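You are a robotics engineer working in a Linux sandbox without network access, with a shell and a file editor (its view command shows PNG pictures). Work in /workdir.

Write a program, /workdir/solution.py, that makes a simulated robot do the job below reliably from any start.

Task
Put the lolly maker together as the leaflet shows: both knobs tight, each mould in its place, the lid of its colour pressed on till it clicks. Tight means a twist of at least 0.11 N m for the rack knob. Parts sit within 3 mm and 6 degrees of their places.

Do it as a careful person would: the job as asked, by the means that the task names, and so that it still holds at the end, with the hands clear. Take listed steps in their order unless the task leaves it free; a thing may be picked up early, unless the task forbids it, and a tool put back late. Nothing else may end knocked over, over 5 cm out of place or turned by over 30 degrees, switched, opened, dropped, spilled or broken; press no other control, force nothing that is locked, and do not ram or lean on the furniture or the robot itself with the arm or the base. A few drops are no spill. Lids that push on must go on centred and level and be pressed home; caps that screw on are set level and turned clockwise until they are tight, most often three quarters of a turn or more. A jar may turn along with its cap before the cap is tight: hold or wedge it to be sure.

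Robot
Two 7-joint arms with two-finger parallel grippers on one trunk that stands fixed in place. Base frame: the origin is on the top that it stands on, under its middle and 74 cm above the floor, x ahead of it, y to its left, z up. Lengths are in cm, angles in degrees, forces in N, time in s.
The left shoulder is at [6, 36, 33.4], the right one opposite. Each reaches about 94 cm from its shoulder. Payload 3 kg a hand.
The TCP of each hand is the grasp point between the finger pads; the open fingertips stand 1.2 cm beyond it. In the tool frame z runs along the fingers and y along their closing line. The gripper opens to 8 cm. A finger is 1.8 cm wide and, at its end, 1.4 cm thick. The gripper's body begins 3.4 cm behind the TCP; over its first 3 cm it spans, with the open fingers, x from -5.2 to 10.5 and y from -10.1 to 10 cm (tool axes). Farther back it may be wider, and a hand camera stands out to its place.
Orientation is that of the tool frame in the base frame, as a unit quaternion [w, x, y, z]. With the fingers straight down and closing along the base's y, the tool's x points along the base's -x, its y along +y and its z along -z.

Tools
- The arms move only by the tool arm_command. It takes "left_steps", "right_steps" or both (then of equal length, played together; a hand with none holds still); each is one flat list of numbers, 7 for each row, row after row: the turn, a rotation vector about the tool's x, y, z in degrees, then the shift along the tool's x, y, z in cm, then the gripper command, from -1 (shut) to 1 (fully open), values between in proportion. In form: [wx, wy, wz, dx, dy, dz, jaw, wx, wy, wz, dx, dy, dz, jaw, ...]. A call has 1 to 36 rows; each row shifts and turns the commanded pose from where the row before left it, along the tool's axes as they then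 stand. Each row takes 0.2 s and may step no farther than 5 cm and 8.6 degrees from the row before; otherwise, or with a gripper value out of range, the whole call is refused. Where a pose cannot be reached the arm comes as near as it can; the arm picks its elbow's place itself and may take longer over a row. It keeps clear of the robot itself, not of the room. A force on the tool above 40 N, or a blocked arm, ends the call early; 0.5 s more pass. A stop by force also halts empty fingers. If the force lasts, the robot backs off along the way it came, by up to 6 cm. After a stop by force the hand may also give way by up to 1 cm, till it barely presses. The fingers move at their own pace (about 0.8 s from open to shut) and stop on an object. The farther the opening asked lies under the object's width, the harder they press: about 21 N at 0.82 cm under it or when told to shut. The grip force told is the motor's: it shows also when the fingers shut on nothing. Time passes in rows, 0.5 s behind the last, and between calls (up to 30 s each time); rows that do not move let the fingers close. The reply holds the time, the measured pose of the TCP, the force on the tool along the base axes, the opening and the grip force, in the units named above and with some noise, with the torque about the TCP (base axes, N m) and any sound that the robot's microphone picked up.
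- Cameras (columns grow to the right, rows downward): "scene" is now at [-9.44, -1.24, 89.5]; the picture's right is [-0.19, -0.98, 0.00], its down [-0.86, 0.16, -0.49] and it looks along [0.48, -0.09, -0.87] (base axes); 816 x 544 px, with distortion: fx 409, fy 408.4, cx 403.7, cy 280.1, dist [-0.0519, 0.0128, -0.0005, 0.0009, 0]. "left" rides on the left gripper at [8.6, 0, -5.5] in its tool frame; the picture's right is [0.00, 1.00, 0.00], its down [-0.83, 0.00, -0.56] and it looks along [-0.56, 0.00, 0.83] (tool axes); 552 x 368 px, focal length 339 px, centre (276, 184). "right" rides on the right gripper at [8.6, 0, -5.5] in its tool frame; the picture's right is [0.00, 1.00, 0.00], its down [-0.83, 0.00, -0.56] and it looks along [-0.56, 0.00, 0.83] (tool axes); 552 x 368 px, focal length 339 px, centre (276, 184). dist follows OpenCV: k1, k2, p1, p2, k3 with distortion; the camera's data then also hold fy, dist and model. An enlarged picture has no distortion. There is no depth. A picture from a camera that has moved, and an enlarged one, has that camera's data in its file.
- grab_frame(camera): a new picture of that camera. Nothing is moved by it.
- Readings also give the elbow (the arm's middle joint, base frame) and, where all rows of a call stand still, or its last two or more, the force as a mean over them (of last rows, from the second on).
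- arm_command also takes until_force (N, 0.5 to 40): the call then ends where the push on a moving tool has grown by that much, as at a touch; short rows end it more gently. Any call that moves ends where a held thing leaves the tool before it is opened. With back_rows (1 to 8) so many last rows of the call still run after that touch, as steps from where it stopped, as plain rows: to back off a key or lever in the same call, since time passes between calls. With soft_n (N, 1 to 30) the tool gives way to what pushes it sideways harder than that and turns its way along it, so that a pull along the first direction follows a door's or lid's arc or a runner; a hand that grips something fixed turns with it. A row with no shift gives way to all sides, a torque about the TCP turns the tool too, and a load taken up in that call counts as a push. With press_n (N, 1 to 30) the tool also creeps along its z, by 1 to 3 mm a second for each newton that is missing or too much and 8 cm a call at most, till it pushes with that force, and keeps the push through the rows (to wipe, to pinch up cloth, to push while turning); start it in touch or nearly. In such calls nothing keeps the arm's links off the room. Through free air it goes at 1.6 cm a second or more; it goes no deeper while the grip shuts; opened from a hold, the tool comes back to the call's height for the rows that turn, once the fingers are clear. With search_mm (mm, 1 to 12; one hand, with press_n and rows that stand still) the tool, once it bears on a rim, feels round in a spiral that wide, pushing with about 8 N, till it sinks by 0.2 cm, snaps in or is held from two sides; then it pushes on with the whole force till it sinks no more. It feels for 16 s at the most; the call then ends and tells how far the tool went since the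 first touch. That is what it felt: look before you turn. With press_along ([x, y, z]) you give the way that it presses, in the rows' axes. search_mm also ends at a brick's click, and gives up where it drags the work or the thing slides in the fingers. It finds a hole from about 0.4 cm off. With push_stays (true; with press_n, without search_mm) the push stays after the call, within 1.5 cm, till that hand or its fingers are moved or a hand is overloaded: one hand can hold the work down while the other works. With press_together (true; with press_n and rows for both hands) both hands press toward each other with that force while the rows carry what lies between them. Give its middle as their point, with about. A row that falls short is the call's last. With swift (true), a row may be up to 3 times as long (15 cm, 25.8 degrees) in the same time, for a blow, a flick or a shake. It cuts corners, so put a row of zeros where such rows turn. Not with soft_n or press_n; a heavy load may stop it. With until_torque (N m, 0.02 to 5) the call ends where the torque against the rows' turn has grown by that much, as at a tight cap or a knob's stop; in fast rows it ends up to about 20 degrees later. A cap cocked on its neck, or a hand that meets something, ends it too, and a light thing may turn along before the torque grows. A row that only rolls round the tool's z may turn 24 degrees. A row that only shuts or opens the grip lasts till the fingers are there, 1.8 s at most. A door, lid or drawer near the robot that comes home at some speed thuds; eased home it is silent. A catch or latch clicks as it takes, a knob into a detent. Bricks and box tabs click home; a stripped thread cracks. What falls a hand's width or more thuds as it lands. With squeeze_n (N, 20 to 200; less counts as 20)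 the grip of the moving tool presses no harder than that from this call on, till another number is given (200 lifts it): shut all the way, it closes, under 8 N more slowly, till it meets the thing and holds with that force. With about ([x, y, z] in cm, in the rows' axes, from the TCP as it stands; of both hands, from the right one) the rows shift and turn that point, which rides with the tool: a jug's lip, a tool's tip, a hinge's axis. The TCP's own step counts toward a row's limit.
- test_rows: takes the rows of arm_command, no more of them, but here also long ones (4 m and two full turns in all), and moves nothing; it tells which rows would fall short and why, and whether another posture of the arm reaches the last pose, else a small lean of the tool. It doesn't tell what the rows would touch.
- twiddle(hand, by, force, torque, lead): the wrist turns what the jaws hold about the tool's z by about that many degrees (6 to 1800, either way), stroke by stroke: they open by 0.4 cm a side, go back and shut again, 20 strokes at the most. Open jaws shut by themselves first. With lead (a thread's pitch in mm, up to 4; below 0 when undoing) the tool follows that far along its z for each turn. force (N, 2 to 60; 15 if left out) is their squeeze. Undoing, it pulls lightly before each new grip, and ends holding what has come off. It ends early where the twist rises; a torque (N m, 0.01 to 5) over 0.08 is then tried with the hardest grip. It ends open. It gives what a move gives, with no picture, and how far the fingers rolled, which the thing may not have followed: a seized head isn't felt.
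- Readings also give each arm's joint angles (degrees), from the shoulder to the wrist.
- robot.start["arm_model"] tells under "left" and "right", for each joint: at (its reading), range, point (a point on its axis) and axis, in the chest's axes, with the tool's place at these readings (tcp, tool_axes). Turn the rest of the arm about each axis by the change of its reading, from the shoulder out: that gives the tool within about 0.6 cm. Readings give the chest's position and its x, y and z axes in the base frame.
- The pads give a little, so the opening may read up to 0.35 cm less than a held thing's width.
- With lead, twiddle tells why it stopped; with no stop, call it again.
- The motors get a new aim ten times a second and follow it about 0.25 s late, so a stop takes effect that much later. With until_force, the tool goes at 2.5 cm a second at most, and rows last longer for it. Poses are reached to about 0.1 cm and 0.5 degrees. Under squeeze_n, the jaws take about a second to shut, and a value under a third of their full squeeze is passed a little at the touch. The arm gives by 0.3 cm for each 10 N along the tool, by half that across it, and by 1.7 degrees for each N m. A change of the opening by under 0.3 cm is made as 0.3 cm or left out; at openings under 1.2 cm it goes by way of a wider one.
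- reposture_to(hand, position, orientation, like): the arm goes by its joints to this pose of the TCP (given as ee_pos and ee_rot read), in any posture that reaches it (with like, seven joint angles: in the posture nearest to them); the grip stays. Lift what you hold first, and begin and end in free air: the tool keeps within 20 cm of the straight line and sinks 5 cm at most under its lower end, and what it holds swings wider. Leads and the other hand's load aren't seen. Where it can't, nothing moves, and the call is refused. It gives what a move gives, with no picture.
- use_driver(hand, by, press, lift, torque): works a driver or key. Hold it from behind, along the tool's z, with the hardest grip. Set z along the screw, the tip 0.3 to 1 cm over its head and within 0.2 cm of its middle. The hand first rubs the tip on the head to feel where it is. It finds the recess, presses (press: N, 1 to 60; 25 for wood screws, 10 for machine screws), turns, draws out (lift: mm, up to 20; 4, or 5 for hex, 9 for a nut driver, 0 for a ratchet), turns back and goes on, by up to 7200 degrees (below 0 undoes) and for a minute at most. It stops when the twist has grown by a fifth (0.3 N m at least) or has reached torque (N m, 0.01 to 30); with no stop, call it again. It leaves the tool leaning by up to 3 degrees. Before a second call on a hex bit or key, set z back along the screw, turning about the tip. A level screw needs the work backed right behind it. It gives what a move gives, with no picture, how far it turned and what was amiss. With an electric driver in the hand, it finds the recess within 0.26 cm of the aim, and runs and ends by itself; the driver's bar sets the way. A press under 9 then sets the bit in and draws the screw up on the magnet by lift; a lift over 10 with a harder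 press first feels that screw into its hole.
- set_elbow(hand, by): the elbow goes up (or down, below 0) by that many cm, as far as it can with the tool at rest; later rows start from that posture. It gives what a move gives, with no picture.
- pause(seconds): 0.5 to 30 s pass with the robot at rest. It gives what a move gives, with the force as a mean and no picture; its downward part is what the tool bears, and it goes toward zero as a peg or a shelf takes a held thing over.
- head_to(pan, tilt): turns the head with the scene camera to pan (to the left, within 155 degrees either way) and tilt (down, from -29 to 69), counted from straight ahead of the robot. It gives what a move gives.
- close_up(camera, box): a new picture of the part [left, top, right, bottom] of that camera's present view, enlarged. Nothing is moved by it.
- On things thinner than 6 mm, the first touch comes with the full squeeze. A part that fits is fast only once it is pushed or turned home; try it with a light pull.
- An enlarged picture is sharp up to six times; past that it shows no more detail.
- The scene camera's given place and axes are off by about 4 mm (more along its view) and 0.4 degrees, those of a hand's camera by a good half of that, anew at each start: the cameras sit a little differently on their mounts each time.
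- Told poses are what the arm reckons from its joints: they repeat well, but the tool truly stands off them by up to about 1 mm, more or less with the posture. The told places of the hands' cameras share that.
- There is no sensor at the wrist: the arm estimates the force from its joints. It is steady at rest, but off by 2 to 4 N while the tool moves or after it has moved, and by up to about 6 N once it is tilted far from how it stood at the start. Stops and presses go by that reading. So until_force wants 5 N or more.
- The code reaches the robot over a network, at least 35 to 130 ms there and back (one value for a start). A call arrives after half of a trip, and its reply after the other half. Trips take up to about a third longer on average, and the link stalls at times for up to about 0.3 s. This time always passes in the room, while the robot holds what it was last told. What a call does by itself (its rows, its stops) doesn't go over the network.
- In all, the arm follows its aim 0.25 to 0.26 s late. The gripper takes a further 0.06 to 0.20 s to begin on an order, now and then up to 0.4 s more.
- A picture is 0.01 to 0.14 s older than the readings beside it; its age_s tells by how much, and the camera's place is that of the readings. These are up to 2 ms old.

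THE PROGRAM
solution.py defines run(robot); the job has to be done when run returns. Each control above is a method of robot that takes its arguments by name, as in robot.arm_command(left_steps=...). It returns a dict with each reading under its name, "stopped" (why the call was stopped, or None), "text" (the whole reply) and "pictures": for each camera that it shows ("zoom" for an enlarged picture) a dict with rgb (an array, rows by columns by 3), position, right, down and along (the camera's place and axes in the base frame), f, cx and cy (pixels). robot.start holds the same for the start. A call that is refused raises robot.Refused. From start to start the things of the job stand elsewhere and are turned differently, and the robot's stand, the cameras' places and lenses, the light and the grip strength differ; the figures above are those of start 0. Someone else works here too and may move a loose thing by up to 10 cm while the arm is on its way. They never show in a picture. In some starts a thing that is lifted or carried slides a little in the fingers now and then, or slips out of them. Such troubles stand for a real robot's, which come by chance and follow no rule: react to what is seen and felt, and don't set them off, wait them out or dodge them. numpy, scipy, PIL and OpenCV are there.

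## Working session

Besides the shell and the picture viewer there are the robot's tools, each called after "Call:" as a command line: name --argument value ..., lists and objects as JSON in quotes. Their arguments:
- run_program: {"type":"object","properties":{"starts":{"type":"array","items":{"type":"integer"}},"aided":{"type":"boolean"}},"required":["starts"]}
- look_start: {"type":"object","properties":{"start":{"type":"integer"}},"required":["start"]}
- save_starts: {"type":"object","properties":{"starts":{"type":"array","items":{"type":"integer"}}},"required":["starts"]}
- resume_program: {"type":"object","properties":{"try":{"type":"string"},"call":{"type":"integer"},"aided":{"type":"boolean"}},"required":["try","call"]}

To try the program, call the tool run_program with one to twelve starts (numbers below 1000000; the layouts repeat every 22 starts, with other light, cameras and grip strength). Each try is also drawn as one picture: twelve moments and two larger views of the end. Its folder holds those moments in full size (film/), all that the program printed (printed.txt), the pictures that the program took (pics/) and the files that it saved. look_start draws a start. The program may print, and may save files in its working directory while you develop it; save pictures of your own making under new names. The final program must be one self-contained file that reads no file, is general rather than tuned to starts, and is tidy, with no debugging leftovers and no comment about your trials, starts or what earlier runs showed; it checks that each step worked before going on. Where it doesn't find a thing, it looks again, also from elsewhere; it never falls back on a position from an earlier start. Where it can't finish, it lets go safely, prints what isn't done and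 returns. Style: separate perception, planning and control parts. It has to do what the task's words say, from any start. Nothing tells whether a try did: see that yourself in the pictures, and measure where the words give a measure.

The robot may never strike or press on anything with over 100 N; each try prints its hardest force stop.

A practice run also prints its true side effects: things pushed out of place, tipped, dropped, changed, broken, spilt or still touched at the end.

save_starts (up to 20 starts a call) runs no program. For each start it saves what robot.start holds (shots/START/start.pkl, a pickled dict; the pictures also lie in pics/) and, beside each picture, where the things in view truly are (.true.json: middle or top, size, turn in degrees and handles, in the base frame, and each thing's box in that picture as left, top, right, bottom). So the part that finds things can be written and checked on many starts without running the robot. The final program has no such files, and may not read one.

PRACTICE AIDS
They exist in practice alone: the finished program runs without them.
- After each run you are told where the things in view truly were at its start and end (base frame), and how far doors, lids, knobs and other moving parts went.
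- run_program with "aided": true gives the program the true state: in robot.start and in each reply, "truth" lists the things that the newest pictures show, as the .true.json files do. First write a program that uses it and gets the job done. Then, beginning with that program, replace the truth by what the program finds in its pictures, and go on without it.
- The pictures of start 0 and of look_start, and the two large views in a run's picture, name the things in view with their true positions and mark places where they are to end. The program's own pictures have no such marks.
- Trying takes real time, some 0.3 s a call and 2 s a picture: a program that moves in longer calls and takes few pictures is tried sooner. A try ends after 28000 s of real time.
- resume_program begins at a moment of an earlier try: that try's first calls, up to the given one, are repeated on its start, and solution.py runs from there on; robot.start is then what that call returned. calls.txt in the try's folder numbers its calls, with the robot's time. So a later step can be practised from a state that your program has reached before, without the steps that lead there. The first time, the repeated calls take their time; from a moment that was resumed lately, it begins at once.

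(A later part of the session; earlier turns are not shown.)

```bash
cd /workdir; cat src/25_grips*
```

```text
# ======================================================================
# Planning: grips and ways to them
# ======================================================================

# What a grip is good for: putting the thing in its place, passing it to the other hand, or only moving it.
PLACE, PASS, MOVE = "place", "pass", "move"
DETOUR = {PLACE: 2.0, PASS: 6.0, MOVE: 14.0}
AWKWARD = 26.0    # a pick that costs more than this is made only if nothing better can be had
NEAR_FOOT = 20.0    # nearer than this to an arm's foot, the robot's own body is easily in the way


@dataclass(eq=False)
class Grip:
    """A way to hold a thing."""
    use: str
    tool: Pose      # in the thing's frame
    width: float
    gap: float      # the opening on the way there
    cost: float
    lean: float = 0.0
    skew: Pose = HOME    # how far the hand comes askew; the pads square the thing up as they close

    @property
    def holds(self):
        """The thing's pose in the closed hand."""
        return self.skew @ self.tool.inverse()


def grips_across(use, site, width, leans, spares, backs=(0.0,), cost=0.0, per_degree=0.0):
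    """Grips that close across a thing's axis, at the height site(lean), from all round."""
    return [Grip(use, Pose((0, 0, site(lean)), pointing_down(roll, lean)) @ Pose((0, 0, -back)), width, width + spare,
                 cost + abs(lean) / 14 * (use == PLACE) + (abs(lean) - leans[0]) * per_degree
                 + spares[0] - spare + 2.5 * back, lean)
            for lean in sorted({*leans, *(-lean for lean in leans)})
            for roll in range(0, 360, 15) for spare in spares for back in backs]


def tips_at(height):
    """The site at which the lowest corner of a leaning finger comes down to the height."""
    return lambda lean: height + FINGERTIP * np.cos(np.radians(lean)) + 0.9 * abs(np.sin(np.radians(lean)))


def grips_along(radius, z, width, gaps, nods=(0,), twists=(0,), cost=1.0):
    """Grips that close along a thing's axis, for a thing that lies in a narrow place."""
    grips = []
    for roll, side, gap, nod, twist in itertools.product(range(0, 360, 15), (-90, 90), gaps, nods, twists):
        square = Pose(direction(roll) * radius + z * Z, turn(Z, roll) @ turn(Y, -90) @ turn(Z, side))
        skew = Pose(R=turn(X, nod) @ turn(Z, twist))
        extra = (abs(nod) + abs(twist)) / 20 + gaps[0] - gap
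        grips.append(Grip(MOVE, square @ skew, width, gap, cost + extra, skew=skew))
    return grips


def grips_askew(grips):
    """The same grips, turned round the upright of a thing that lies on its side, for where nothing else has room."""
    askew = []
    for grip, angle in itertools.product(grips, (-44, -32, -20, 20, 32, 44)):
        skew = Pose(R=turn(unit(grip.tool.axis * (1, 1, 0)) @ grip.tool.R, angle))
        askew.append(replace(grip, tool=grip.tool @ skew, skew=skew, gap=grip.gap + abs(angle) / 15,
                             cost=grip.cost + abs(angle) / 10))
    return askew


SIDEWAYS = (85, 100, 115, 130, 145, 160)
GRIPS = {
    "rack": [Grip(PLACE, Pose((x, y, z), pointing_down(yaw, lean)), 2.68, 4.2,
                  abs(lean) / 7 + (yaw * y < 0) + 12 * (z - 0.9), lean)
             for x in (-2.8, 2.8) for y in (-2.9, 2.9) for yaw in (-90, 90) for lean in (0, -10, 10, -20, 20)
             for z in (0.9, 1.4, 1.6)],
    "knob": [*grips_across(PLACE, tips_at(0.25), KNOB_WIDTH, (0, 8, 16, 26, 36, 48), (2.2, 1.2), (0.0, 0.3)),
             # To turn a fallen knob up, the hand leans one way to take it and the other way to set it down.
             *grips_across(MOVE, lambda lean: 0.9, KNOB_WIDTH, (45, 60, 75, 90), (2.2, 1.2), (0.3, 0.6, 0.9),
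                           per_degree=0.15),
             *grips_across(MOVE, lambda lean: KNOB_HEIGHT - tips_at(0.25)(180 - lean), KNOB_WIDTH, (135, 150, 180),
                           (2.2, 1.2), (0.0, 0.3), per_degree=0.15)],
    "mould": [*grips_across(PLACE, tips_at(4.5), 3.35, (0, 10, 20, 32), (2.0, 1.1)),
              *grips_across(PLACE, lambda lean: 5.6, 3.35, (45, 58), (2.0, 1.1), (0.0, 0.3), 4.0),
              *grips_across(PASS, lambda lean: 1.7, 2.8, SIDEWAYS, (2.2, 1.2), (0.1, 0.45)),
              *grips_across(MOVE, lambda lean: 4.0, 3.1, (45, 58, 72, 85), (2.2, 1.2), (0.0, 0.4)),
              *grips_askew(grips_across(MOVE, lambda lean: 1.8, 3.1, (115, 130), (1.2,), (0.3, 0.6))),
              *grips_askew(grips_across(MOVE, lambda lean: 1.8, 3.1, (135,), (1.2,), (1.0,), 6.0)),
              *grips_askew(grips_across(MOVE, lambda lean: 4.4, 3.5, (45, 60), (1.2,), (0.6,))),
              *grips_along(1.45, MOULD_HEIGHT / 2, MOULD_HEIGHT, (8.0,))],
    "lid": [*grips_across(PLACE, tips_at(0.95), HANDLE_WIDTH, (0, 10, 20, 32), (2.2, 1.2)),
            *grips_across(PASS, lambda lean: -3.2, 0.5, SIDEWAYS, (2.4, 1.4)),
            *grips_across(PASS, lambda lean: -4.2, 0.5, SIDEWAYS, (2.4, 1.4), (0.0, 0.5), 1.0),
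            *grips_across(PASS, lambda lean: -2.3, 0.5, SIDEWAYS[:4], (2.4, 1.4), (0.0, 0.6), 1.0),
            *grips_across(PASS, lambda lean: -0.15, 4.2, SIDEWAYS[:3], (1.6, 1.0), cost=4.0),
            *grips_across(MOVE, lambda lean: 2.4, HANDLE_WIDTH, (45, 60, 75, 90, 105), (2.0, 1.0), (0.0, 0.5)),
            *grips_along(2.2, -0.1, 1.0, (3.0, 2.4), (0, -12, 12, -24, 24), (0, -20, 20)),
            *grips_along(2.65, -0.05, 0.7, (2.8,), (0, -12, 12, -20, 20), (0, -20, 20), 3.0)],
}
FINGER_POINTS = np.vstack([box.surface(0.7) for box in finger_boxes(1e-3)])
BODY_POINTS = np.vstack([box.surface(1.3) for box in HAND_BODY])
HAND_POINTS = np.vstack([FINGER_POINTS, BODY_POINTS[BODY_POINTS[:, 2] > -9]])
HAND_SIDES = np.outer(np.sign(HAND_POINTS[:, 1]) * (np.arange(len(HAND_POINTS)) < len(FINGER_POINTS)), Y)


def squeeze_cost(tools, gaps, way, solids, floors):
    """What it costs that the open hand passes near things on its way to each pose; infinite if it would touch."""
    points = np.array([tool(HAND_POINTS + gap / 2 * HAND_SIDES) for tool, gap in zip(tools, gaps)])
    room = np.where(points[..., 2].min(1) > 0.08, 1.0, 0.0)
    for back in (0, 0.7, 1.5, 2.5, 4, 6):
        alive = np.flatnonzero(room > 0.15)
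        if len(alive):
            passing = points[alive] + back * way
            room[alive] = (np.minimum(room[alive], distance_to(solids, passing, 1.0).min(1))
                           * (distance_to(floors, passing, 0.5).min(1) > 0.08))
    return np.where(room > 0.15, 1.2 / np.maximum(room, 0.1) - 1.2, np.inf)


def tool_for(held, target):
    """The tool pose that puts a held thing at the target, or a little over it if the fingers would meet the rack."""
    tool = target @ held.pose.inverse()
    lack = RACK_TOP + 0.2 - tool(FINGER_POINTS)[:, 2].min()
    return tool if held.kind == "rack" else tool.shifted(np.clip(lack, 0, 0.7) * Z)


@dataclass
class Reach:
    """How one hand gets to a pose: it travels to the posture q and goes straight on from there."""
    hand: str
    index: int
    tool: Pose
    gap: float
    way: np.ndarray
    q: np.ndarray
    cost: float
    grip: Grip = None


def cheapest(choices):
    return min((choice for choice in choices if choice), key=lambda choice: choice.cost, default=None)


class Planner:
    """Chooses grips, and poses for putting things down and for passing them from hand to hand."""

    def __init__(self, motion):
        self.motion, self.world, self.arms = motion, motion.world, motion.arms

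    def from_feet(self, points):
        """How far the points lie from the nearer of the two arms' feet."""
        return np.min([norm((points - chain.shoulder)[..., :2]) for chain in self.arms.chains.values()], 0)

    def reach(self, hand, tools, gaps, costs, things, way=Z, load=None, other_q=None, extra=None):
        """The cheapest way for a hand to any of the tool poses, or None.

        The hand comes against the direction way, with the load if there is one. The other arm is
        parked, or stands at other_q; extra(reach) gives any further cost of a way.
        """
        floors = [thing for thing in things if thing.kind == "tray" or (thing.kind == "rack" and thing.fast)]
        solids, floors = solids_of(thing for thing in things if thing not in floors), solids_of(floors)
        solids += self.world.keep_out
        if other_q is not None:
            other = other_hand(hand)
            solids += hand_boxes(self.arms.chains[other].pose(other_q), self.arms.gap(other))
        space = self.motion.space(hand, Motion.PARKED if other_q is None else other_q, load)
        costs = np.array(costs, float)
        for batch in np.array_split(np.arange(len(tools)), len(tools) // 200 + 1) if len(tools) else ():
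            costs[batch] += squeeze_cost([tools[k] for k in batch], np.take(gaps, batch), way, solids, floors)
        order, best = [k for k in np.argsort(costs, kind="stable") if np.isfinite(costs[k])], None
        while order and not (best and best.cost < costs[order[0]] + 2.5):
            batch, order = order[:40], order[40:]
            index, q, effort = space.postures([tools[k] for k in batch], self.arms.joints(hand), travelling=False)
            if not len(q):
                continue
            index, (hover, cramp) = np.take(batch, index), self._hover(space, q, way)
            for cost, k, q in sorted(zip(costs[index] + effort + cramp, index, hover), key=lambda entry: entry[0]):
                if cost >= (best.cost if best else np.inf):
                    break
                reach = Reach(hand, k, tools[k], gaps[k], way, q, cost)
                reach.cost += extra(reach) if extra else 0.0
                best = cheapest([best, np.isfinite(reach.cost) and reach])
        return best

    @staticmethod
    def _hover(space, q, way):
        """Backs each posture away until the arm has room to travel, or as far as it can; and what that costs."""
        hover, cost = q.copy(), np.full(len(q), np.inf)
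        lack, follows = np.full(len(q), 5.0), np.ones(len(q), bool)
        for _ in range(7):
            q, solved = space.chain.shifted(q, np.minimum(lack, 5)[:, None] * way)
            (room, height), margin = space.rooms(q), space.chain.margin(q)
            follows &= solved & (space.rooms(q, travelling=False)[0] > 1.0)
            lack = np.maximum(2.5 - np.minimum(room, height), 0)
            now = np.where(follows & (room > 1.2) & (margin > 2.5), lack + 8 / (margin + 1) + space.shunning(q), np.inf)
            hover[now < cost], cost = q[now < cost], np.minimum(now, cost)
            if (lack * follows).max() < 0.3:
                break
        return hover, cost

    def pick(self, thing, seat=None, shunned=()):
        """The way to the best grip on a loose thing that is to go to the seat, or just elsewhere; or None."""
        frame = thing.pose if thing.kind == "rack" else axis_pose(thing.pose.p, thing.pose.axis)
        grips = [grip for grip in GRIPS[thing.kind] if (frame.R @ grip.tool.axis)[2] < -0.62]
        tools = [frame @ grip.tool for grip in grips]
        costs = [grip.cost + DETOUR[grip.use] + (grip.use != PLACE) * angle_between(tool.axis, -Z) / 15
                 + 4 * abs(tool.R[2, 1]) + 3 * sum(norm(tool.R - old.R).max() < 0.4 for old in shunned)
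                 for grip, tool in zip(grips, tools)]
        things = self.world.others(thing) + [thing] * (thing.kind != "rack")
        placings = {}

        @cache
        def is_out_of_reach(hand, index):
            return self.from_feet(tools[index].p) < NEAR_FOOT and self.arms.would_meet_itself(hand, tools[index])

        def further_cost(reach):
            return np.inf if is_out_of_reach(reach.hand, reach.index) else placing_cost(reach.hand, grips[reach.index])

        def placing_cost(hand, grip):
            if grip.use != PLACE or not grip.lean or seat is None:
                return 0.0
            key = hand, grip if thing.kind == "rack" else grip.lean
            if key not in placings:
                placings[key] = self.place(hand, thing.at(grip.holds), seat, grip.width, without=thing)
            return min(placings[key].cost - DETOUR[PLACE] if placings[key] else np.inf, DETOUR[MOVE])

        def along(way):
            swept = thing.pose(SKIN[thing.kind]) + np.arange(9)[:, None, None] * way
            room = distance_to(solids_of(self.world.others(thing)), swept, 0.3).min(1)
            cost = (8 * (room.min() < room[0] - 0.3)
                    + 2 * (way[2] < 1) * max(9 - self.world.table.room(thing.centre + 12 * way), 3))
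            return cheapest(self.reach(hand, tools, [grip.gap for grip in grips], np.add(costs, cost), things, way,
                                       extra=further_cost) for hand in HANDS)

        best = along(Z)
        if not best or best.cost > AWKWARD:
            best = cheapest([best, *(along(direction(heading, 35)) for heading in range(0, 360, 60))])
        return best and replace(best, grip=grips[best.index])

    def in_the_way(self, thing, limit):
        """The loose things that bar the grip which would serve if the thing lay alone, if it costs under the limit."""
        alone = copy.copy(self.motion)
        alone.world = copy.copy(self.world)
        alone.world.loose = [thing]
        reach = Planner(alone).pick(thing)
        if not reach or reach.cost > limit:
            return []
        swept = [box for back in (0, 3, 6) for box in hand_boxes(reach.tool.shifted(back * reach.way), reach.gap)]
        rooms = {other: distance_to(swept, other.pose(SKIN[other.kind])).min()
                 for other in self.world.loose if other is not thing}
        return [other for other, room in rooms.items() if room < np.clip(min(rooms.values()) + 0.1, 0.2, 5)]

    def place(self, hand, held, seat, width, without=None):
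        """The way to bring a held thing to its seat on the stand, turned as suits the hand; or None."""
        target = self.world.stand.pose @ seat
        if held.kind == "rack":    # it fits either way round, but is better not swung about
            lies = without.pose if without else self.arms.pose(hand) @ held.pose
            near = 180 * (lies.R[:, 0] @ target.R[:, 0] < 0)
            ways = [(near, 1.5, 0.0), (near + 180, 1.5, 6.0)]
        else:
            ways = [(roll, spare, 1.4 - spare) for roll in range(0, 360, 10) for spare in (1.4, 0.8)]
        choices = [(tool_for(held, target @ flat_pose(0, 0, 0, roll)), width + spare, cost)
                   for roll, spare, cost in ways]
        return self.reach(hand, *zip(*choices), self.world.others(without), load=held)

    def free_spots(self, radius, solids):
        """The spots on the table or a tray that leave room for this radius; the handiest first, with costs."""
        world = self.world
        spots = world.table.grid(3, 8)
        inside = np.max([np.full(len(spots), -99.0)] + [(TRAY_HALF - np.abs(tray.pose.local(spots)[:, :2])).min(1)
                                                        for tray in world.fixtures if tray.kind == "tray"], 0)
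        spots[:, 2] = TRAY_TOP * (inside > 0)
        low, high = (distance_to(solids, spots + z * Z, 20) for z in (0.5, 7))
        from_feet = self.from_feet(spots)
        costs = ((np.maximum(radius + 6 - low, 0) + np.maximum(13 - high, 0)) / 2 + 5 * (inside > 0)
                 + norm(spots - world.stand.pose.p) / 12 + np.maximum(30 - np.minimum(norm(spots), from_feet), 0) / 3)
        free = [k for k in np.argsort(costs) if low[k] > radius + 1.5 and abs(inside[k]) > radius + 1
                and spots[k, 0] > 12 and from_feet[k] > NEAR_FOOT]
        return spots[free], costs[free]

    @staticmethod
    def stances(held):
        """The tool's turns, with their costs, that put a held thing down upright or else level."""
        axis = held.pose.axis
        if held.kind == "knob":    # it drops onto the nearest of its faces and its side
            rots = [pointing_down(0, pitch) for pitch in range(-50, 51, 5)]
            tilts = [angle_between(rot @ axis, Z) for rot in rots]
            rots = [(rot, abs((tilt + 45) % 90 - 45) / 5 + 10 * round(tilt / 90)) for rot, tilt in zip(rots, tilts)
                    if tilt < 42 or abs((tilt + 45) % 90 - 45) < 22]
        else:
            rots = [(pointing_down(0) @ righting, cost) for righting, cost in (
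                (swing(axis, -Z), 7 * (held.kind == "lid")), (np.eye(3), 4),
                (swing(axis, axis * (1, 1, 0)), 1 if held.kind == "mould" else 9))]
        return [(turn(Z, yaw) @ rot, cost) for yaw in range(0, 360, 45) for rot, cost in rots if rot[2, 2] < -0.5]

    def set_down(self, hand, held, width):
        """The way to put a held thing on a free spot, or None."""
        things, skin = self.world.others(), held.pose(SKIN[held.kind])
        solids = solids_of(thing for thing in things if thing.kind != "tray") + MAST + self.world.keep_out

        def resting(rot):
            lowest = min((skin @ rot[2]).min(), (FINGER_POINTS @ rot[2]).min() - 0.2)
            return Pose(-(rot @ held.centre) * (1, 1, 0) - lowest * Z, rot)

        poses = [(resting(rot), cost) for rot, cost in self.stances(held)]
        spots, costs = self.free_spots(min(norm(skin - held.centre).max(), 6.0), solids)
        for first in range(0, len(spots), 24):
            choices = [(pose.shifted(spots[k]), width + 1.5, costs[k] + cost)
                       for k in range(len(spots))[first:first + 24:2] for pose, cost in poses
                       if distance_to(solids, pose(skin[::5]) + spots[k], 2).min() > 1]
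            reach = choices and self.reach(hand, *zip(*choices), things, load=held)
            if reach:
                return reach
        return None

    def take_over(self, giver, giver_q):
        """The way for the other hand to take what the giver holds, or None."""
        held = self.world.held[giver]
        thing = held.at(self.arms.chains[giver].pose(giver_q) @ held.pose)
        grips = [grip for grip in GRIPS[thing.kind] if grip.use == PLACE and not grip.lean]
        choices = [(thing.pose @ grip.tool, grip.gap, grip.cost) for grip in grips]
        best = self.reach(other_hand(giver), *zip(*choices), self.world.others() + [thing], thing.pose.axis,
                          other_q=giver_q)
        return best and replace(best, grip=grips[best.index])

    def meeting(self, giver):
        """The posture in which the giver offers its thing to the other hand, or None."""
        world, chains, held = self.world, self.arms.chains, self.world.held[giver]
        across = unit(chains[other_hand(giver)].shoulder - chains[giver].shoulder)
        middle = (chains["left"].shoulder + chains["right"].shoulder) / 2 * (1, 1, 0)
        tools, costs = [], []
        for ahead, aside, height, yaw, pitch in itertools.product((38, 46), (-5, 5), (7, 11, 16), range(0, 360, 30),
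                                                                  (*range(-80, 81, 20), -90, 90)):
            rot = pointing_down(yaw, pitch)
            axis, place = rot @ held.pose.axis, middle + vec(ahead, aside, world.ceiling + height)
            if axis[2] > -0.1 and axis @ across > 0.6 * norm(axis[:2]):
                tools.append(Pose(place - rot @ held.centre, rot))
                costs.append(height / 5 + (abs(pitch) / 60) ** 2 + (angle_between(axis, Z) / 60) ** 2 - axis @ across
                             + max(12 - world.table.room(place), 0) / 4)
        if not tools:
            return None
        order, offers = np.argsort(costs)[:160], []
        for cost, q in self.motion.choices(giver, [tools[k] for k in order], np.take(costs, order))[:30]:
            found = len(offers) < 5 and self.take_over(giver, q)
            if found:
                offers.append((cost + found.cost, q))
        return min(offers, key=lambda offer: offer[0])[1] if offers else None

    def at_stand(self, hand, at, yaws, gap, **options):
        """The way for an empty hand, fingers down, to a point of the stand."""
        tools = [self.world.stand.pose @ Pose(at, pointing_down(yaw)) for yaw in yaws]
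        return self.reach(hand, tools, [gap] * len(tools), [0.0] * len(tools), self.world.others(), **options)

    def to_knob(self, hand, at, holder_q):
        """The way for a hand to a knob, with room for its wrist to roll, while the other arm holds the stand."""
        chain = self.arms.chains[hand]
        middle = (chain.low[6] + chain.high[6]) / 2
        return self.at_stand(hand, at, range(0, 360, 60), 4.4, other_q=holder_q,
                             extra=lambda reach: (abs(reach.q[6] - middle) / 60) ** 2)

    def to_hold(self, lug, at):
        """The way for one hand to hold the stand by a lug, such that the other can get to the knob; or None."""
        def knob_cost(hold):
            chain = self.arms.chains[hold.hand]
            holding = chain.shifted(hold.q, hold.tool.p - chain.pose(hold.q).p)[0][0]
            reach = self.to_knob(other_hand(hold.hand), at, holding)
            return reach.cost if reach else np.inf

        choices = [(self.world.stand.pose @ Pose(lug, pointing_down(180 * (lug[0] > 0), -lean)), 4.2, lean / 8)
                   for lean in (0, 12, 24)]
        return cheapest(self.reach(hand, *zip(*choices), self.world.others(), extra=knob_cost) for hand in HANDS)
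```

```bash
cd /workdir; cat src/50_job.py; cat src/45_handler.py
```

```text
# ======================================================================
# The job: the leaflet's steps
# ======================================================================

@dataclass(eq=False)
class Step:
    kind: str
    colour: str
    seat: Pose      # in the stand's frame
    name: str
    failures: int = 0
    shunned: list = field(default_factory=list)    # the tool poses of grips that came to nothing

    def takes(self, thing):
        return (thing.kind, thing.colour) == (self.kind, self.colour)


def leaflet_steps(plan):
    places = [f"{row} {column}" for row in ("back", "front") for column in ("left", "middle", "right")]
    steps = [Step("rack", "blue", Pose((0, 0, POST_TOP)), "the rack")]
    steps += [Step("knob", "blue", Pose((*stud, RACK_TOP)), f"the {side} knob")
              for stud, side in zip(STUDS, ("left", "right"))]
    for kind, z in (("mould", PLATE_TOP), ("lid", PLATE_TOP + MOULD_HEIGHT)):
        steps += [Step(kind, colour, Pose((*seat, z)), f"the {colour} {kind} at the {place}")
                  for colour, seat, place in zip(plan, SEATS, places)]
    return steps


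class Job:
    PATIENCE = 10    # failures allowed in one step

    def __init__(self, robot):
        self.arms, self.world = Arms(robot), World()
        self.motion = Motion(self.arms, self.world)
        self.scout, self.planner = Scout(Eyes(self.arms), self.motion), Planner(self.motion)
        self.handler = Handler(self.scout, self.planner)
        self.steps, self.doubtful = [], None

    def left_to_do(self):
        seated = [self.world.seated(step.kind, step.seat) for step in self.steps]
        return [step for step, thing in zip(self.steps, seated) if not (thing and thing.fast)]

    def run(self):
        self.scout.get_bearings()
        self.steps = leaflet_steps(self.scout.plan)
        self.survey()
        for _ in range(3):
            if not self.work_through():
                return
            _TAG[0] = "audit"  #DEV
            self.survey([self.world.stand.centre + 5 * Z])
            log("AUDIT", [step.name for step in self.left_to_do()])  #DEV

    def work_through(self):
        """Does the steps that are left, in their order; False if there are none, or if one keeps failing."""
        if not self.left_to_do():
            return False
        while self.left_to_do():
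            step = self.left_to_do()[0]
            log("STEP", step.name)  #DEV
            try:
                self.work_on(step)
            except MISHAPS as trouble:
                print(f"Trouble with {step.name}: {trouble}.")
                log("TROUBLE", trouble, "" if isinstance(trouble, Trouble) else __import__("traceback").format_exc())  #DEV
                step.failures += 1
                if step.failures > self.PATIENCE:
                    return False
                self.recover(step)
        return True

    def work_on(self, step):
        """Takes one step a stage further."""
        world, handler = self.world, self.handler
        seated, self.motion.leeway = world.seated(step.kind, step.seat), 0.0
        if world.held:
            self.deliver(step, next(iter(world.held)))
        elif seated:
            self.doubtful = world.on_stand(seated).centre
            (handler.screw if step.kind == "knob" else handler.reseat)(seated)
        else:
            self.fetch(step)

    def picks(self, step, things):
        """The ways to pick up a part for a step, or else something that is in the way: (thing, reach, seat)."""
        world, planner = self.world, self.planner

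        def ways_to(candidates, seat):
            reaches = [(thing, planner.pick(thing, seat, step.shunned), seat) for thing in candidates]
            return [choice for choice in reaches if choice[1]]

        strays = ways_to([thing for thing in world.loose if world.is_on_stand(thing) and thing not in things], None)
        direct = strays or ways_to(things, step.seat)
        cost = min((reach.cost for _, reach, _ in direct), default=np.inf)
        if strays or cost < AWKWARD:
            return direct
        return ways_to([other for thing in things for other in planner.in_the_way(thing, cost - 1.5)], None) or direct

    def fetch(self, step):
        """Makes the easiest of the picks for a step."""
        world = self.world
        things = [thing for thing in world.loose if step.takes(thing)]
        self.doubtful = things[0].centre if things else None
        for self.motion.leeway in (0.0, 1.2, 2.4):
            choices = self.picks(step, things)
            if choices:
                break
        else:
            raise Trouble(f"no {step.kind} for it is to be {'got at' if things else 'found'}")
        thing, reach, seat = min(choices, key=lambda choice: choice[1].cost - 30 * world.is_on_stand(choice[0]))
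        if thing.kind == "rack" and seat:
            self.doubtful = world.stand.centre
            self.handler.sight_stand(thing, reach, seat)
        self.doubtful = thing.centre
        try:
            hand = self.handler.pick(thing, reach, seat, step.shunned)
        except Trouble:
            step.shunned.append(reach.tool)
            raise
        self.doubtful = None
        if seat is None:
            self.put_aside(step, hand)

    def deliver(self, step, hand):
        """Brings a held thing to its place, by way of the other hand or of the table if its grip asks for that."""
        handler, held = self.handler, self.world.held[hand]
        use = handler.grips[hand].use if step.takes(held) else MOVE
        self.doubtful = self.world.stand.pose(step.seat.p)
        if not ((use == PLACE and handler.place(hand, step.seat)) or (use == PASS and handler.pass_over(hand))):
            self.put_aside(step, hand)

    def put_aside(self, step, hand):
        step.failures += 1
        thing = self.handler.set_down(hand)
        if thing.kind == "knob" and thing.pose.tilt > 170:    # looking round would not show which way up it is
            self.world.loose.append(thing)
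        else:
            self.survey([thing.centre])
        if step.failures > self.PATIENCE:
            raise Trouble("the parts have been moved about too often")

    def clear_hands(self):
        for hand in HANDS:
            try:
                self.handler.clear(hand)
            except Trouble as trouble:
                print(f"While clearing the hands: {trouble}.")

    def survey(self, doubtful=(), thorough=False):
        """Looks round, and notes any loose part that turns out to sit in its place."""
        world = self.world
        self.scout.survey(doubtful, thorough)
        for step, thing in itertools.product(self.steps, list(world.loose)):
            off = (world.stand.pose @ step.seat).local(thing.pose.p)
            if (step.takes(thing) and not world.seated(step.kind, step.seat) and thing.pose.tilt < 8
                    and norm(off[:2]) < 0.4 and abs(off[2]) < SLACK[step.kind] + 0.15):
                world.loose.remove(thing)
                world.mounted.append(Thing(step.kind, step.colour, step.seat, fast=step.kind in ("rack", "mould")))

    def recover(self, step):
        self.clear_hands()
        lost = not any(map(step.takes, [*self.world.loose, *self.world.held.values()])) and step.failures > 1
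        try:
            self.survey([] if self.doubtful is None else [self.doubtful], lost)
        except MISHAPS as trouble:
            print(f"While looking round: {trouble}.")
            log("TROUBLE looking", trouble, "" if isinstance(trouble, Trouble) else __import__("traceback").format_exc())  #DEV

    def finish(self):
        """Puts down whatever is still held and takes the hands well clear."""
        self.clear_hands()
        for hand in HANDS:
            try:
                if hand in self.world.held:
                    self.handler.set_down(hand)
                self.motion.park(hand)
            except Trouble as trouble:
                print(f"While finishing: {trouble}.")


def run(robot):
    job = Job(robot)
    _begin(robot, job)  #DEV
    try:
        job.run()
    except MISHAPS as trouble:
        print(f"Giving up: {trouble}.")
        log("GIVING UP", __import__("traceback").format_exc())  #DEV
    job.finish()
    left = [step.name for step in job.left_to_do()] if job.steps else ["the whole job"]
    print(f"Not done: {', '.join(left)}." if left else "The lolly maker is put together.")


# ======================================================================
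# The job: handling the things
# ======================================================================

# For each kind: how far over its seat it first meets anything, may be let go, and may be seen to sit afterwards.
ENTRY = {"rack": STUD_TOP - POST_TOP, "knob": STUD_TOP - RACK_TOP, "mould": RACK_TOP - PLATE_TOP, "lid": 0.7}
SLACK = {"rack": 0.35, "knob": 0.85, "mould": 0.25, "lid": 0.45}
HIGHEST = {"rack": 0.6, "knob": 1.5, "mould": 0.45, "lid": 0.9}
NUDGES = [(0, 0, 0), *circle(0.17, 0, 6)[[0, 3, 1, 4, 2, 5]]]
SWING, NOTCH, MOST_STROKES = 140, 18, 13    # the wrist swings so far either way to turn a knob, notch by notch
TRIAL_LIFT = 3.4    # lifted by this much, a lid's stick is still in its mould and the mould still in the rack


class Handler:
    """Picks things up, passes them on, puts them in their places, screws and presses."""

    def __init__(self, scout, planner):
        self.scout, self.planner = scout, planner
        self.eyes, self.motion, self.arms, self.world = scout.eyes, scout.motion, scout.arms, scout.world
        self.exits = {}    # for each hand that is down among the things, the shift that takes it out again
        self.grips, self.openings = {}, {}

    def hover(self, reach):
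        """Travels to where the straight way to a pose begins, and comes to rest there."""
        self.motion.go(reach.hand, reach.q)
        self.openings[reach.hand] = reach.gap
        if reach.hand in self.world.held:
            self.arms.rest(reach.hand)
        else:
            self.arms.set_gap(reach.hand, reach.gap)

    def advance(self, hand, goal, way, force=7.0):
        """Goes straight in to the goal, or until it is stopped twice at one place; returns how far it stopped short."""
        arms, step, short = self.arms, 0.5, np.inf
        self.exits.setdefault(hand, (way, arms.pose(hand).p @ way))
        while True:
            stopped = self.motion.move(hand, goal, step, until_force=force)
            if not stopped:
                arms.settle(hand, goal, 0.08, 0.5)
            step, before, short = 0.25, short, norm(goal.p - arms.pose(hand).p)
            log("  advance", hand, "short", goal.p - arms.pose(hand).p, "force", arms.force(hand))  #DEV
            if not stopped or short < 0.35 or short > before - 0.3:
                return short

    def enter(self, hand, goal, way):
        """Brings an empty hand to the goal."""
        self.exits[hand] = way, self.arms.pose(hand).p @ way
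        self.motion.move(hand, goal.shifted(way * min(5.0, (self.arms.pose(hand).p - goal.p) @ way)), 1.5)
        if self.advance(hand, goal, way) > 0.4:
            raise Trouble(f"the {hand} hand is stopped on its way in")

    def withdraw(self, hand):
        if hand in self.exits:
            way, level = self.exits.pop(hand)
            pose = self.arms.pose(hand)
            rise = max(level - pose.p @ way, 0.1)
            rows = self.arms.rows_to(hand, pose.shifted(min(rise, 2.0) * way), 0.5)
            rows += self.arms.rows_to(hand, pose.shifted(rise * way), 1.3, pose.shifted(min(rise, 2.0) * way))
            self.arms.play(hand, rows)
            self.motion.check_grip(hand)

    def let_go(self, hand, gap):
        self.world.held.pop(hand, None)
        self.arms.set_gap(hand, gap)
        self.withdraw(hand)

    def clear(self, hand):
        """Takes a hand out from among the things; an empty one opens first."""
        self.motion.check_grip(hand)
        if hand in self.exits and hand not in self.world.held:
            self.arms.set_gap(hand, self.openings[hand])
        self.withdraw(hand)

    def close_on(self, hand, width, thing):
        """Shuts the fingers on a thing; a part of the stand that turns out not to be there is forgotten."""
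        self.arms.set_gap(hand, 0)
        gap = self.arms.gap(hand)
        log("  closed", hand, "gap", gap, "for", width, "force", self.arms.force(hand))  #DEV
        if gap < width / 2 and thing in self.world.mounted:
            self.world.mounted.remove(thing)
        if not max(width - 0.55, EMPTY) < gap < width + 0.7:
            self.clear(hand)
            raise Trouble(f"the {hand} hand has missed the {thing}")

    def take(self, thing, reach):
        """Closes on a thing where the reach has it, and notes it as held."""
        hand, grip = reach.hand, reach.grip
        self.enter(hand, reach.tool, reach.way)
        self.close_on(hand, grip.width, thing)
        self.grips[hand] = grip
        self.world.held[hand] = replace(thing, pose=grip.holds, views=())

    def pick(self, thing, reach, seat, shunned):
        """Lifts a loose thing and returns the hand that holds it."""
        for tries_left in (2, 1, 0):
            log("pick", thing, thing.centre, "tilt", thing.pose.tilt, reach.hand, reach.grip.use, reach.grip.lean, reach.grip.width, reach.gap, "cost", reach.cost, reach.q)  #DEV
            self.motion.park(other_hand(reach.hand))
            self.hover(reach)
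            site, before = thing.pose.local(reach.tool.p), thing
            thing = self.scout.confirm(before, reach.hand, len(shunned) < 2)
            if thing.kind == "rack":
                turned = norm(rotvec(before.pose.R.T @ thing.pose.R)) > 1.5
            else:    # the others are round
                site, turned = site * Z, angle_between(thing.pose.axis, before.pose.axis) > 4
            shift = thing.pose(site) - before.pose(site)
            if not tries_left or (norm(shift) < 0.35 and not turned):
                break
            reach = self.planner.pick(thing, seat, shunned)
            if not reach:
                raise Trouble(f"there is no grip on the {thing}")
        self.take(thing, replace(reach, tool=reach.tool.shifted(shift)))
        self.world.loose.remove(thing)
        self.withdraw(reach.hand)
        _TAG[0] = "held"  #DEV
        self.scout.check_held(reach.hand, [self.eyes.look(reach.hand)])
        return reach.hand

    def pass_over(self, giver):
        """Passes a thing to the other hand; False if there is no way to."""
        world, arms, taker = self.world, self.arms, other_hand(giver)
        q = self.planner.meeting(giver)
        if q is None:
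            return False
        self.motion.park(taker)
        self.motion.go(giver, q)
        arms.rest(giver)
        _TAG[0] = "pass"  #DEV
        self.scout.check_held(giver, [self.eyes.look(giver)])
        for tries_left in (1, 0):
            reach = self.planner.take_over(giver, arms.joints(giver))
            if not reach:
                return False
            log("pass", arms.pose(giver).p, arms.joints(giver), reach.tool.p, reach.q, reach.cost)  #DEV
            self.hover(reach)
            self.motion.check_grip(giver)
            before = world.in_hand(giver, arms.pose(giver))
            self.scout.check_held(giver, [self.eyes.look(giver), self.eyes.look(taker, before.centre, 18)])
            thing = world.in_hand(giver, arms.pose(giver))
            if not tries_left or angle_between(thing.pose.axis, before.pose.axis) < 6:
                break
        rot = swing(reach.tool.axis, -thing.pose.axis) @ reach.tool.R
        self.grips[giver] = replace(self.grips[giver], use=MOVE)    # should the other hand miss it, it is put down
        self.take(thing, replace(reach, tool=Pose(thing.pose(reach.grip.tool.p), rot), way=thing.pose.axis))
        tool = arms.pose(giver)
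        self.exits[giver] = -tool.axis, 7 - tool.p @ tool.axis
        self.let_go(giver, arms.gap(giver) + 2.4)
        self.withdraw(taker)
        return True

    def set_down(self, hand):
        """Puts a held thing on a free part of the table and returns it as it was let go."""
        arms = self.arms
        reach = self.planner.set_down(hand, self.world.held[hand], self.grips[hand].width)
        if not reach:
            raise Trouble(f"there is no room to put the {self.world.held[hand]} down")
        log("set down", hand, reach.tool.p)  #DEV
        self.motion.park(other_hand(hand))
        self.hover(reach)
        self.advance(hand, reach.tool, Z, force=5.0)
        thing = self.world.in_hand(hand, arms.pose(hand))
        self.let_go(hand, reach.gap)
        return thing

    def aim(self, hand, seat):
        """Looks, and returns the tool pose that puts the held thing in its seat, turned as it is now."""
        world = self.world
        _TAG[0] = "aim"  #DEV
        view = self.eyes.look(hand)
        self.motion.check_grip(hand)
        self.scout.check_stand(view)
        self.scout.check_held(hand, [view])
        thing, target = world.in_hand(hand, self.arms.pose(hand)), world.stand.pose @ seat
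        if thing.kind == "rack":
            target = target @ flat_pose(0, 0, 0, 180 * (thing.pose.R[:, 0] @ target.R[:, 0] < 0))
        else:
            target = Pose(target.p, swing(thing.pose.axis, Z) @ thing.pose.R)
        return tool_for(world.held[hand], target)

    def sight_stand(self, thing, reach, seat):
        """Looks at the stand from where the hand will bring a thing that is going to block its view."""
        placing = self.planner.place(reach.hand, thing.at(reach.grip.holds), seat, reach.grip.width, thing)
        if placing:
            self.motion.park(other_hand(reach.hand))
            self.hover(placing)
            _TAG[0] = "sight"  #DEV
            self.scout.check_stand(self.eyes.look(reach.hand))

    def place(self, hand, seat):
        """Puts the held thing in its seat and lets go; False if it cannot go there with this grip."""
        world = self.world
        for _ in range(3):
            reach = self.planner.place(hand, world.held[hand], seat, self.grips[hand].width)
            if not reach:
                return False
            log("place", hand, reach.tool.p, "tilt", 180 - reach.tool.tilt, reach.gap, "cost", reach.cost, reach.q)  #DEV
            self.motion.park(other_hand(hand))
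            self.hover(reach)
            goal = self.aim(hand, seat)
            if norm(goal.p - reach.tool.p) < 0.8 and norm(rotvec(goal.R.T @ reach.tool.R)) < 6:
                break
        self.put_in(hand, seat, goal, reach.gap)
        return True

    def put_in(self, hand, seat, goal, gap):
        """Lowers the held thing into its seat, presses it on if it is a lid, lets go and checks it."""
        thing, clicks = replace(self.world.held[hand], pose=seat), self.arms.clicks
        self.lower(hand, seat, goal)
        if thing.kind == "lid" and not thing.fast:
            self.press(hand, clicks)
        self.let_go(hand, gap)
        thing.fast |= thing.kind in ("rack", "mould") or (thing.kind == "lid" and self.arms.clicks > clicks)
        height = self.scout.check_seated(thing, hand)
        if height > HIGHEST[thing.kind] or (thing.kind == "knob" and height < KNOB_LOWEST):
            raise Trouble(f"the {thing} does not sit at the right height")
        self.world.mounted.append(thing)

    def lower(self, hand, seat, goal):
        """Lowers the held thing into its seat, with a fresh look just over it and small shifts if it sticks.

        A thing that may have caught is never lifted out again, for the stand would come with it.
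        """
        arms, kind = self.arms, self.world.held[hand].kind
        over = (ENTRY[kind] + 0.7) * Z
        self.exits.setdefault(hand, (Z, arms.pose(hand).p[2]))
        arms.move(hand, Pose((*goal.p[:2], arms.pose(hand).p[2]), goal.R), 1.0)
        if self.advance(hand, goal.shifted(over), Z) > 0.5:
            raise Trouble(f"the {kind} meets something over its place")
        goal, start = self.aim(hand, seat), over
        for nudge in NUDGES[:3 if kind == "knob" else None]:
            arms.settle(hand, goal.shifted(start + nudge))
            height = self.sink(hand, goal.shifted(nudge), SLACK[kind])
            if kind == "knob" and height > SLACK[kind]:
                height -= self.coax(hand)
            if height < SLACK[kind]:
                return
            start = (height + 0.35) * Z
        if kind != "knob" and height > ENTRY[kind] - 0.3:
            raise Trouble(f"the {kind} does not go into its place")

    def sink(self, hand, goal, slack):
        """Goes down to the goal, or until the held thing is stopped twice at one height; returns that height."""
        arms, heights = self.arms, [np.inf]
        while len(heights) < 5:
            pose = arms.pose(hand)
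            near = Pose((*goal.p[:2], min(goal.p[2] + slack + 0.55, pose.p[2] - 0.05)), goal.R)
            rows = arms.rows_to(hand, near, 0.35) + arms.rows_to(hand, goal.shifted(-0.1 * Z), 0.12, near)
            arms.play(hand, rows, until_force=5.5)
            self.motion.check_grip(hand)
            heights.append(arms.pose(hand).p[2] - goal.p[2])
            log("  sunk", arms.pose(hand).p - goal.p, "force", arms.force(hand))  #DEV
            if heights[-1] < slack or heights[-1] > heights[-2] - 0.15:
                break
        return heights[-1]

    def coax(self, hand):
        """Presses a knob that bears on its stud's tip, and if that fails feels round; returns how far it sank."""
        start = self.arms.pose(hand).p
        for options in ({}, {"search_mm": 3}):
            self.arms.press(hand, 8, **options)
            sunk = (start - self.arms.pose(hand).p)[2]
            log("  coaxed", options, self.arms.pose(hand).p - start, "force", self.arms.force(hand))  #DEV
            if sunk > 0.3:
                break
        return sunk

    def press(self, hand, clicks):
        """Presses down, ever harder until there has been a click."""
        arms = self.arms
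        for force in (12, 20, 30):
            arms.press(hand, force)
            log("  press", force, arms.pose(hand).p, arms.force(hand))  #DEV
            if arms.clicks > clicks:
                break

    def reseat(self, lid):
        """Lifts a lid that has not clicked a little way: either its mould comes along, or it is pressed on afresh."""
        world, arms = self.world, self.arms
        at, seat = lid.pose((0, 0, 2.2)), lid.pose
        reach = cheapest(self.planner.at_stand(hand, at, range(0, 360, 15), 3.4) for hand in HANDS)
        if not reach:
            raise Trouble(f"there is no way to the {lid}")
        hand = reach.hand
        self.motion.park(other_hand(hand))
        self.straddle(reach, at)
        self.close_on(hand, HANDLE_WIDTH, lid)
        world.mounted.remove(lid)
        world.held[hand] = lid.at(arms.pose(hand).inverse() @ world.stand.pose @ seat)
        self.grips[hand] = Grip(PLACE, world.held[hand].pose.inverse(), HANDLE_WIDTH, reach.gap, 0.0)
        arms.move(hand, arms.pose(hand).shifted(TRIAL_LIFT * Z), 0.5)
        goal = self.aim(hand, seat)
        world.held[hand].fast = self.scout.is_lifted(world.seated("mould", seat.shifted(-MOULD_HEIGHT * Z)), hand)
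        self.put_in(hand, seat, goal, reach.gap)
        if not world.seated("lid", seat).fast:
            raise Trouble(f"the {lid} does not click")

    def straddle(self, reach, at):
        """Brings a hand's open fingers down on either side of a point of the stand."""
        self.hover(reach)
        _TAG[0] = "grasp"  #DEV
        self.scout.check_stand(self.eyes.look(reach.hand))
        self.enter(reach.hand, Pose(self.world.stand.pose(at), reach.tool.R), Z)

    def screw(self, knob):
        """Screws a knob down until it is tight, while the other hand keeps the stand from turning.

        That hand has the far lug between its fingers but does not squeeze it, for it would creep up out of the pads.
        """
        world, arms = self.world, self.arms
        at = knob.pose((0, 0, FINGERTIP + 0.65))    # the turning fingers have to stay well over the rack
        far = vec(-knob.pose.p[0], 0, POST_TOP + 0.55)
        hold = self.planner.to_hold(far, at)
        if not hold:
            raise Trouble("the stand cannot be held")
        holder, hand = hold.hand, other_hand(hold.hand)
        self.motion.park(hand)
        self.straddle(hold, far)
        arms.set_gap(holder, KNOB_WIDTH + 0.25)
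        reach = self.planner.to_knob(hand, at, arms.joints(holder))
        if not reach:
            self.motion.barred[holder].append(hold.q)
            raise Trouble("there is no way to the knob")
        log("screw", hand, reach.q, hold.q)  #DEV
        self.straddle(reach, at)
        log("  caged", arms.gap(holder), world.stand.pose.local(arms.pose(holder).p) - far)  #DEV
        if norm(world.stand.pose(far) - arms.pose(holder).p) > 0.7:
            raise Trouble(f"the stand's lug is not between the {holder} fingers")
        tight = self.wind_down(hand, knob)
        self.let_go(hand, reach.gap if arms.gap(hand) > EMPTY else 0)
        height = self.scout.check_seated(knob, hand)
        knob.fast = bool(tight) and abs(height) < 0.35
        self.let_go(holder, hold.gap)
        if tight is False and height < -0.1:
            print("A knob lies on the rack and turns freely, so it is upside down.")
            world.mounted.remove(knob)
            world.loose.append(turned_over(world.on_stand(knob.at(knob.pose.shifted(-KNOB_CHAMFER * Z)))))
        elif not knob.fast:
            raise Trouble("the knob is not down and tight")

    def wind_down(self, hand, knob):
        """Turns the gripped knob: True once it is tight, False if it goes on turning freely, None if the grip is lost.

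        The wrist feels twist too coarsely to tell when it is tight. But when the knob's corners prise
        the shut fingers apart, the twist is well over what is asked for. The stroke ends there,
        since a knob that goes on slipping walks out of the pads; a fresh grip confirms it.
        """
        arms, middle, prised = self.arms, self.arms.pose(hand).p, 0
        for _ in range(MOST_STROKES):
            arms.set_gap(hand, KNOB_WIDTH + 1.3)
            arms.roll(hand, -KNOB_FACET * max((arms.rolled(hand) + (0 if prised else SWING)) // KNOB_FACET, 0))
            tool = arms.pose(hand)
            arms.settle(hand, Pose(middle, swing(tool.axis, -Z) @ tool.R), 0.08, 0.6)
            self.grip_flats(hand, knob)
            least = arms.gap(hand)
            for _ in np.arange(arms.rolled(hand), SWING, NOTCH):
                if arms.roll(hand, NOTCH) or arms.gap(hand) < KNOB_FLATS - 0.2:
                    return None
                log("    rolled", arms.gap(hand), arms.pose(hand).p - middle, arms.force(hand), arms.force(other_hand(hand)), arms.reply[hand + "_torque"][2], arms.joints(hand).round())  #DEV
                least = min(least, arms.gap(hand))
                if arms.gap(hand) > least + 0.09:
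                    prised += 1
                    break
            else:
                prised = 0
            if prised == 2:
                return True
        return False

    def grip_flats(self, hand, knob):
        """Shuts the fingers on two flats of a knob; the opening tells how far they are off, but not which way."""
        arms, off = self.arms, 0.0
        self.close_on(hand, KNOB_WIDTH, knob)
        for other_way in (False, True) * 2:
            if arms.gap(hand) < KNOB_FLATS + 0.05:
                break
            off = -2 * off if other_way else KNOB_FACET / 2 - np.degrees(np.arccos(min(arms.gap(hand) / KNOB_WIDTH, 1)))
            arms.set_gap(hand, KNOB_WIDTH + 1.0)
            arms.roll(hand, off)
            self.close_on(hand, KNOB_WIDTH, knob)
```

```bash
cd /workdir; ls runs | tail -20; cat runs/055_start262/printed.txt | cut -c1-200 | head -60; ls runs/055_start262 runs/049_start240 | head -40
```

```text
051_start251
051_start252
051_start253
051_start254
052_start253
053_start253
054_start255
054_start256
054_start257
054_start258
054_start259
054_start260
054_start261
055_start262
055_start263
055_start264
055_start265
055_start266
055_start267
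055_start268
Trouble with the right knob: no knob for it is to be got at.
Trouble with the right knob: no knob for it is to be got at.
Trouble with the right knob: no knob for it is to be got at.
Trouble with the right knob: no knob for it is to be got at.
Trouble with the right knob: no knob for it is to be got at.
Trouble with the right knob: no knob for it is to be got at.
Trouble with the right knob: no knob for it is to be got at.
Trouble with the right knob: no knob for it is to be got at.
Trouble with the right knob: no knob for it is to be got at.
Not done: the right knob, the red mould at the back left, the yellow mould at the back middle, the green mould at the back right, the green mould at the front left, the red mould at the front middle, 
runs/049_start240:
calls.txt
film
film.png
idx.pkl
k
log.txt
pics
printed.txt
solution.py
truth.pkl

runs/055_start262:
calls.txt
film
film.png
pics
printed.txt
solution.py
```

```bash
cd /workdir; cat runs/049_start240/printed.txt | cut -c1-200; grep -n -E "STEP|TROUBLE|pick|set down|knob" runs/049_start240/log.txt | cut -c1-220 | head -70
```

```text
Trouble with the right knob: no knob for it is to be got at.
Trouble with the right knob: the yellow lid slipped out of the left hand.
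Trouble with the right knob: no knob for it is to be got at.
Trouble with the right knob: no knob for it is to be got at.
Trouble with the right knob: the stand is not where it was.
Trouble with the red mould at the front middle: the left hand has missed the red mould.
Trouble with the yellow lid at the front right: the yellow lid slipped out of the left hand.
The lolly maker is put together.
35:[197]   stock knob [90.4, 18.55, 0.75] tilt 0.0 head -22.38
36:[197]   stock knob [81.97, 12.85, 0.75] tilt 0.0 head 32.08
38:[197] STEP the rack
40:[222] pick rack [19.34, -14.72, 1.74] tilt 0.0 left place 0 2.68 4.2 cost 4.54 [2.98, 27.26, 68.64, 137.93, -42.12, 39.51, -114.34]
46:[236] STEP the rack
59:[260] STEP the left knob
60:[260] pick knob [81.97, 12.85, 0.75] tilt 0.0 left place -8 2.64 4.84 cost 4.41 [16.57, 55.25, -0.64, 63.83, 5.83, 54.25, -34.95]
61:[285]   confirm knob [81.97, 12.85, 0.75] shift 0.05 sup 1.0 0.94 share 0.78
66:[294] STEP the left knob
78:[319]   seated knob [0.05, -0.03, 0.62] tilt 0.64 sup 0.99 0.83
79:[319] STEP the left knob
231:[527]   seated knob [-0.01, -0.03, 0.1] tilt 0.06 sup 0.73 0.73
232:[531] STEP the right knob
233:[531] TROUBLE no knob for it is to be got at 
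253:[583]   stock knob [90.34, 18.54, 0.75] tilt 0.0 head -24.96
255:[583] STEP the right knob
256:[583] pick green lid [83.5, 32.7, 2.16] tilt 100.69 left pass 100 0.5 2.9 cost 8.74 [13.43, 60.47, -23.0, 56.3, 21.03, 66.55, 62.57]
262:[627] set down left [60.74, 44.65, 2.54]
279:[669]   stock knob [90.34, 18.54, 0.75] tilt 0.0 head -24.96
285:[669] STEP the right knob
286:[669] pick yellow lid [76.66, 27.94, 5.47] tilt 0.0 left place 0 1.45 3.65 cost 4.13 [5.08, 41.34, 1.76, 86.94, -1.49, 51.75, 20.85]
292:[710] set down left [62.06, 3.94, 6.88]
294:[718] TROUBLE the yellow lid slipped out of the left hand 
308:[737]   stock knob [90.34, 18.54, 0.75] tilt 0.0 head -24.96
316:[737] STEP the right knob
317:[737] TROUBLE no knob for it is to be got at 
337:[782]   stock knob [90.33, 18.55, 0.75] tilt 0.0 head -143.77
339:[782] STEP the right knob
340:[782] TROUBLE no knob for it is to be got at 
360:[832]   stock knob [90.34, 18.56, 0.75] tilt 0.0 head -124.03
362:[832] STEP the right knob
363:[832] pick knob [90.34, 18.56, 0.75] tilt 0.0 left place 36 2.64 4.84 cost 11.56 [28.11, 66.22, -31.81, 58.77, 69.62, 40.38, 114.9]
364:[844]   confirm knob [90.34, 18.56, 0.75] shift 0.11 sup 0.99 1.0 share 0.71
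369:[854] STEP the right knob
379:[877]   seated knob [-0.02, 0.02, 0.65] tilt 0.3 sup 0.96 0.8
380:[877] STEP the right knob
535:[1091] TROUBLE the stand is not where it was 
557:[1110] STEP the right knob
573:[1158]   seated knob [-0.02, -0.01, 0.07] tilt 0.09 sup 0.92 0.78
574:[1162] STEP the red mould at the back left
575:[1162] pick red mould [51.26, -20.99, 3.36] tilt 1.96 right place 0 3.35 5.35 cost 3.45 [-0.4, 7.89, 18.13, 143.5, -5.89, 27.18, 12.29]
581:[1180] STEP the red mould at the back left
592:[1202] STEP the yellow mould at the back middle
593:[1202] pick yellow mould [58.24, -6.19, 3.31] tilt 0.0 right place 0 3.35 5.35 cost 3.31 [-11.9, 33.09, 43.6, 114.53, -32.19, 44.97, -79.84]
599:[1219] STEP the yellow mould at the back middle
610:[1245] STEP the green mould at the back right
611:[1245] pick green mould [39.2, -14.89, 4.1] tilt 0.0 right place 0 3.35 5.35 cost 3.75 [-67.64, 23.83, 92.44, 154.57, -44.67, 35.04, -184.06]
617:[1264] STEP the green mould at the back right
628:[1289] STEP the green mould at the front left
629:[1289] pick green mould [33.03, -27.69, 3.99] tilt 2.56 left place 0 3.35 5.35 cost 4.48 [42.45, 41.17, 28.51, 94.09, -21.8, 48.91, -39.32]
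635:[1312] STEP the green mould at the front left
645:[1336] STEP the red mould at the front middle
646:[1336] pick red mould [26.06, -21.58, 4.1] tilt 0.0 left place 0 3.35 5.35 cost 4.22 [27.52, 35.7, 46.03, 112.4, -35.15, 46.85, -102.58]
651:[1352] TROUBLE the left hand has missed the red mould 
669:[1361] STEP the red mould at the front middle
680:[1361] pick red mould [18.02, -24.15, 3.95] tilt 1.13 left place -20 3.35 5.35 cost 6.1 [20.85, 42.7, 55.97, 116.98, -23.76, 35.1, -64.92]
686:[1385] STEP the red mould at the front middle
697:[1410] STEP the yellow mould at the front right
698:[1410] pick yellow mould [30.59, -15.83, 4.11] tilt 0.0 left place 0 3.35 5.35 cost 3.93 [5.86, 40.71, 61.42, 119.07, -48.28, 50.14, -165.12]
704:[1427] STEP the yellow mould at the front right
715:[1450] STEP the red lid at the back left
716:[1450] pick red lid [66.07, 27.95, 5.44] tilt 0.0 left place 0 1.45 3.65 cost 4.03 [-36.05, 35.2, 46.24, 113.24, -35.06, 46.47, -112.09]
722:[1464] STEP the red lid at the back left
734:[1487] STEP the yellow lid at the back middle
735:[1487] pick yellow lid [63.29, 17.99, 5.42] tilt 7.39 left place 0 1.45 3.65 cost 4.26 [-39.78, 39.84, 57.76, 119.02, -47.38, 40.46, -162.72]
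741:[1500] STEP the yellow lid at the back middle
753:[1522] STEP the green lid at the back right
754:[1522] pick green lid [71.41, 33.22, 5.45] tilt 0.0 left place 0 1.45 3.65 cost 4.17 [-37.71, 43.33, 46.3, 101.08, -38.55, 52.78, -153.79]
760:[1537] STEP the green lid at the back right
773:[1562] STEP the green lid at the front left
```

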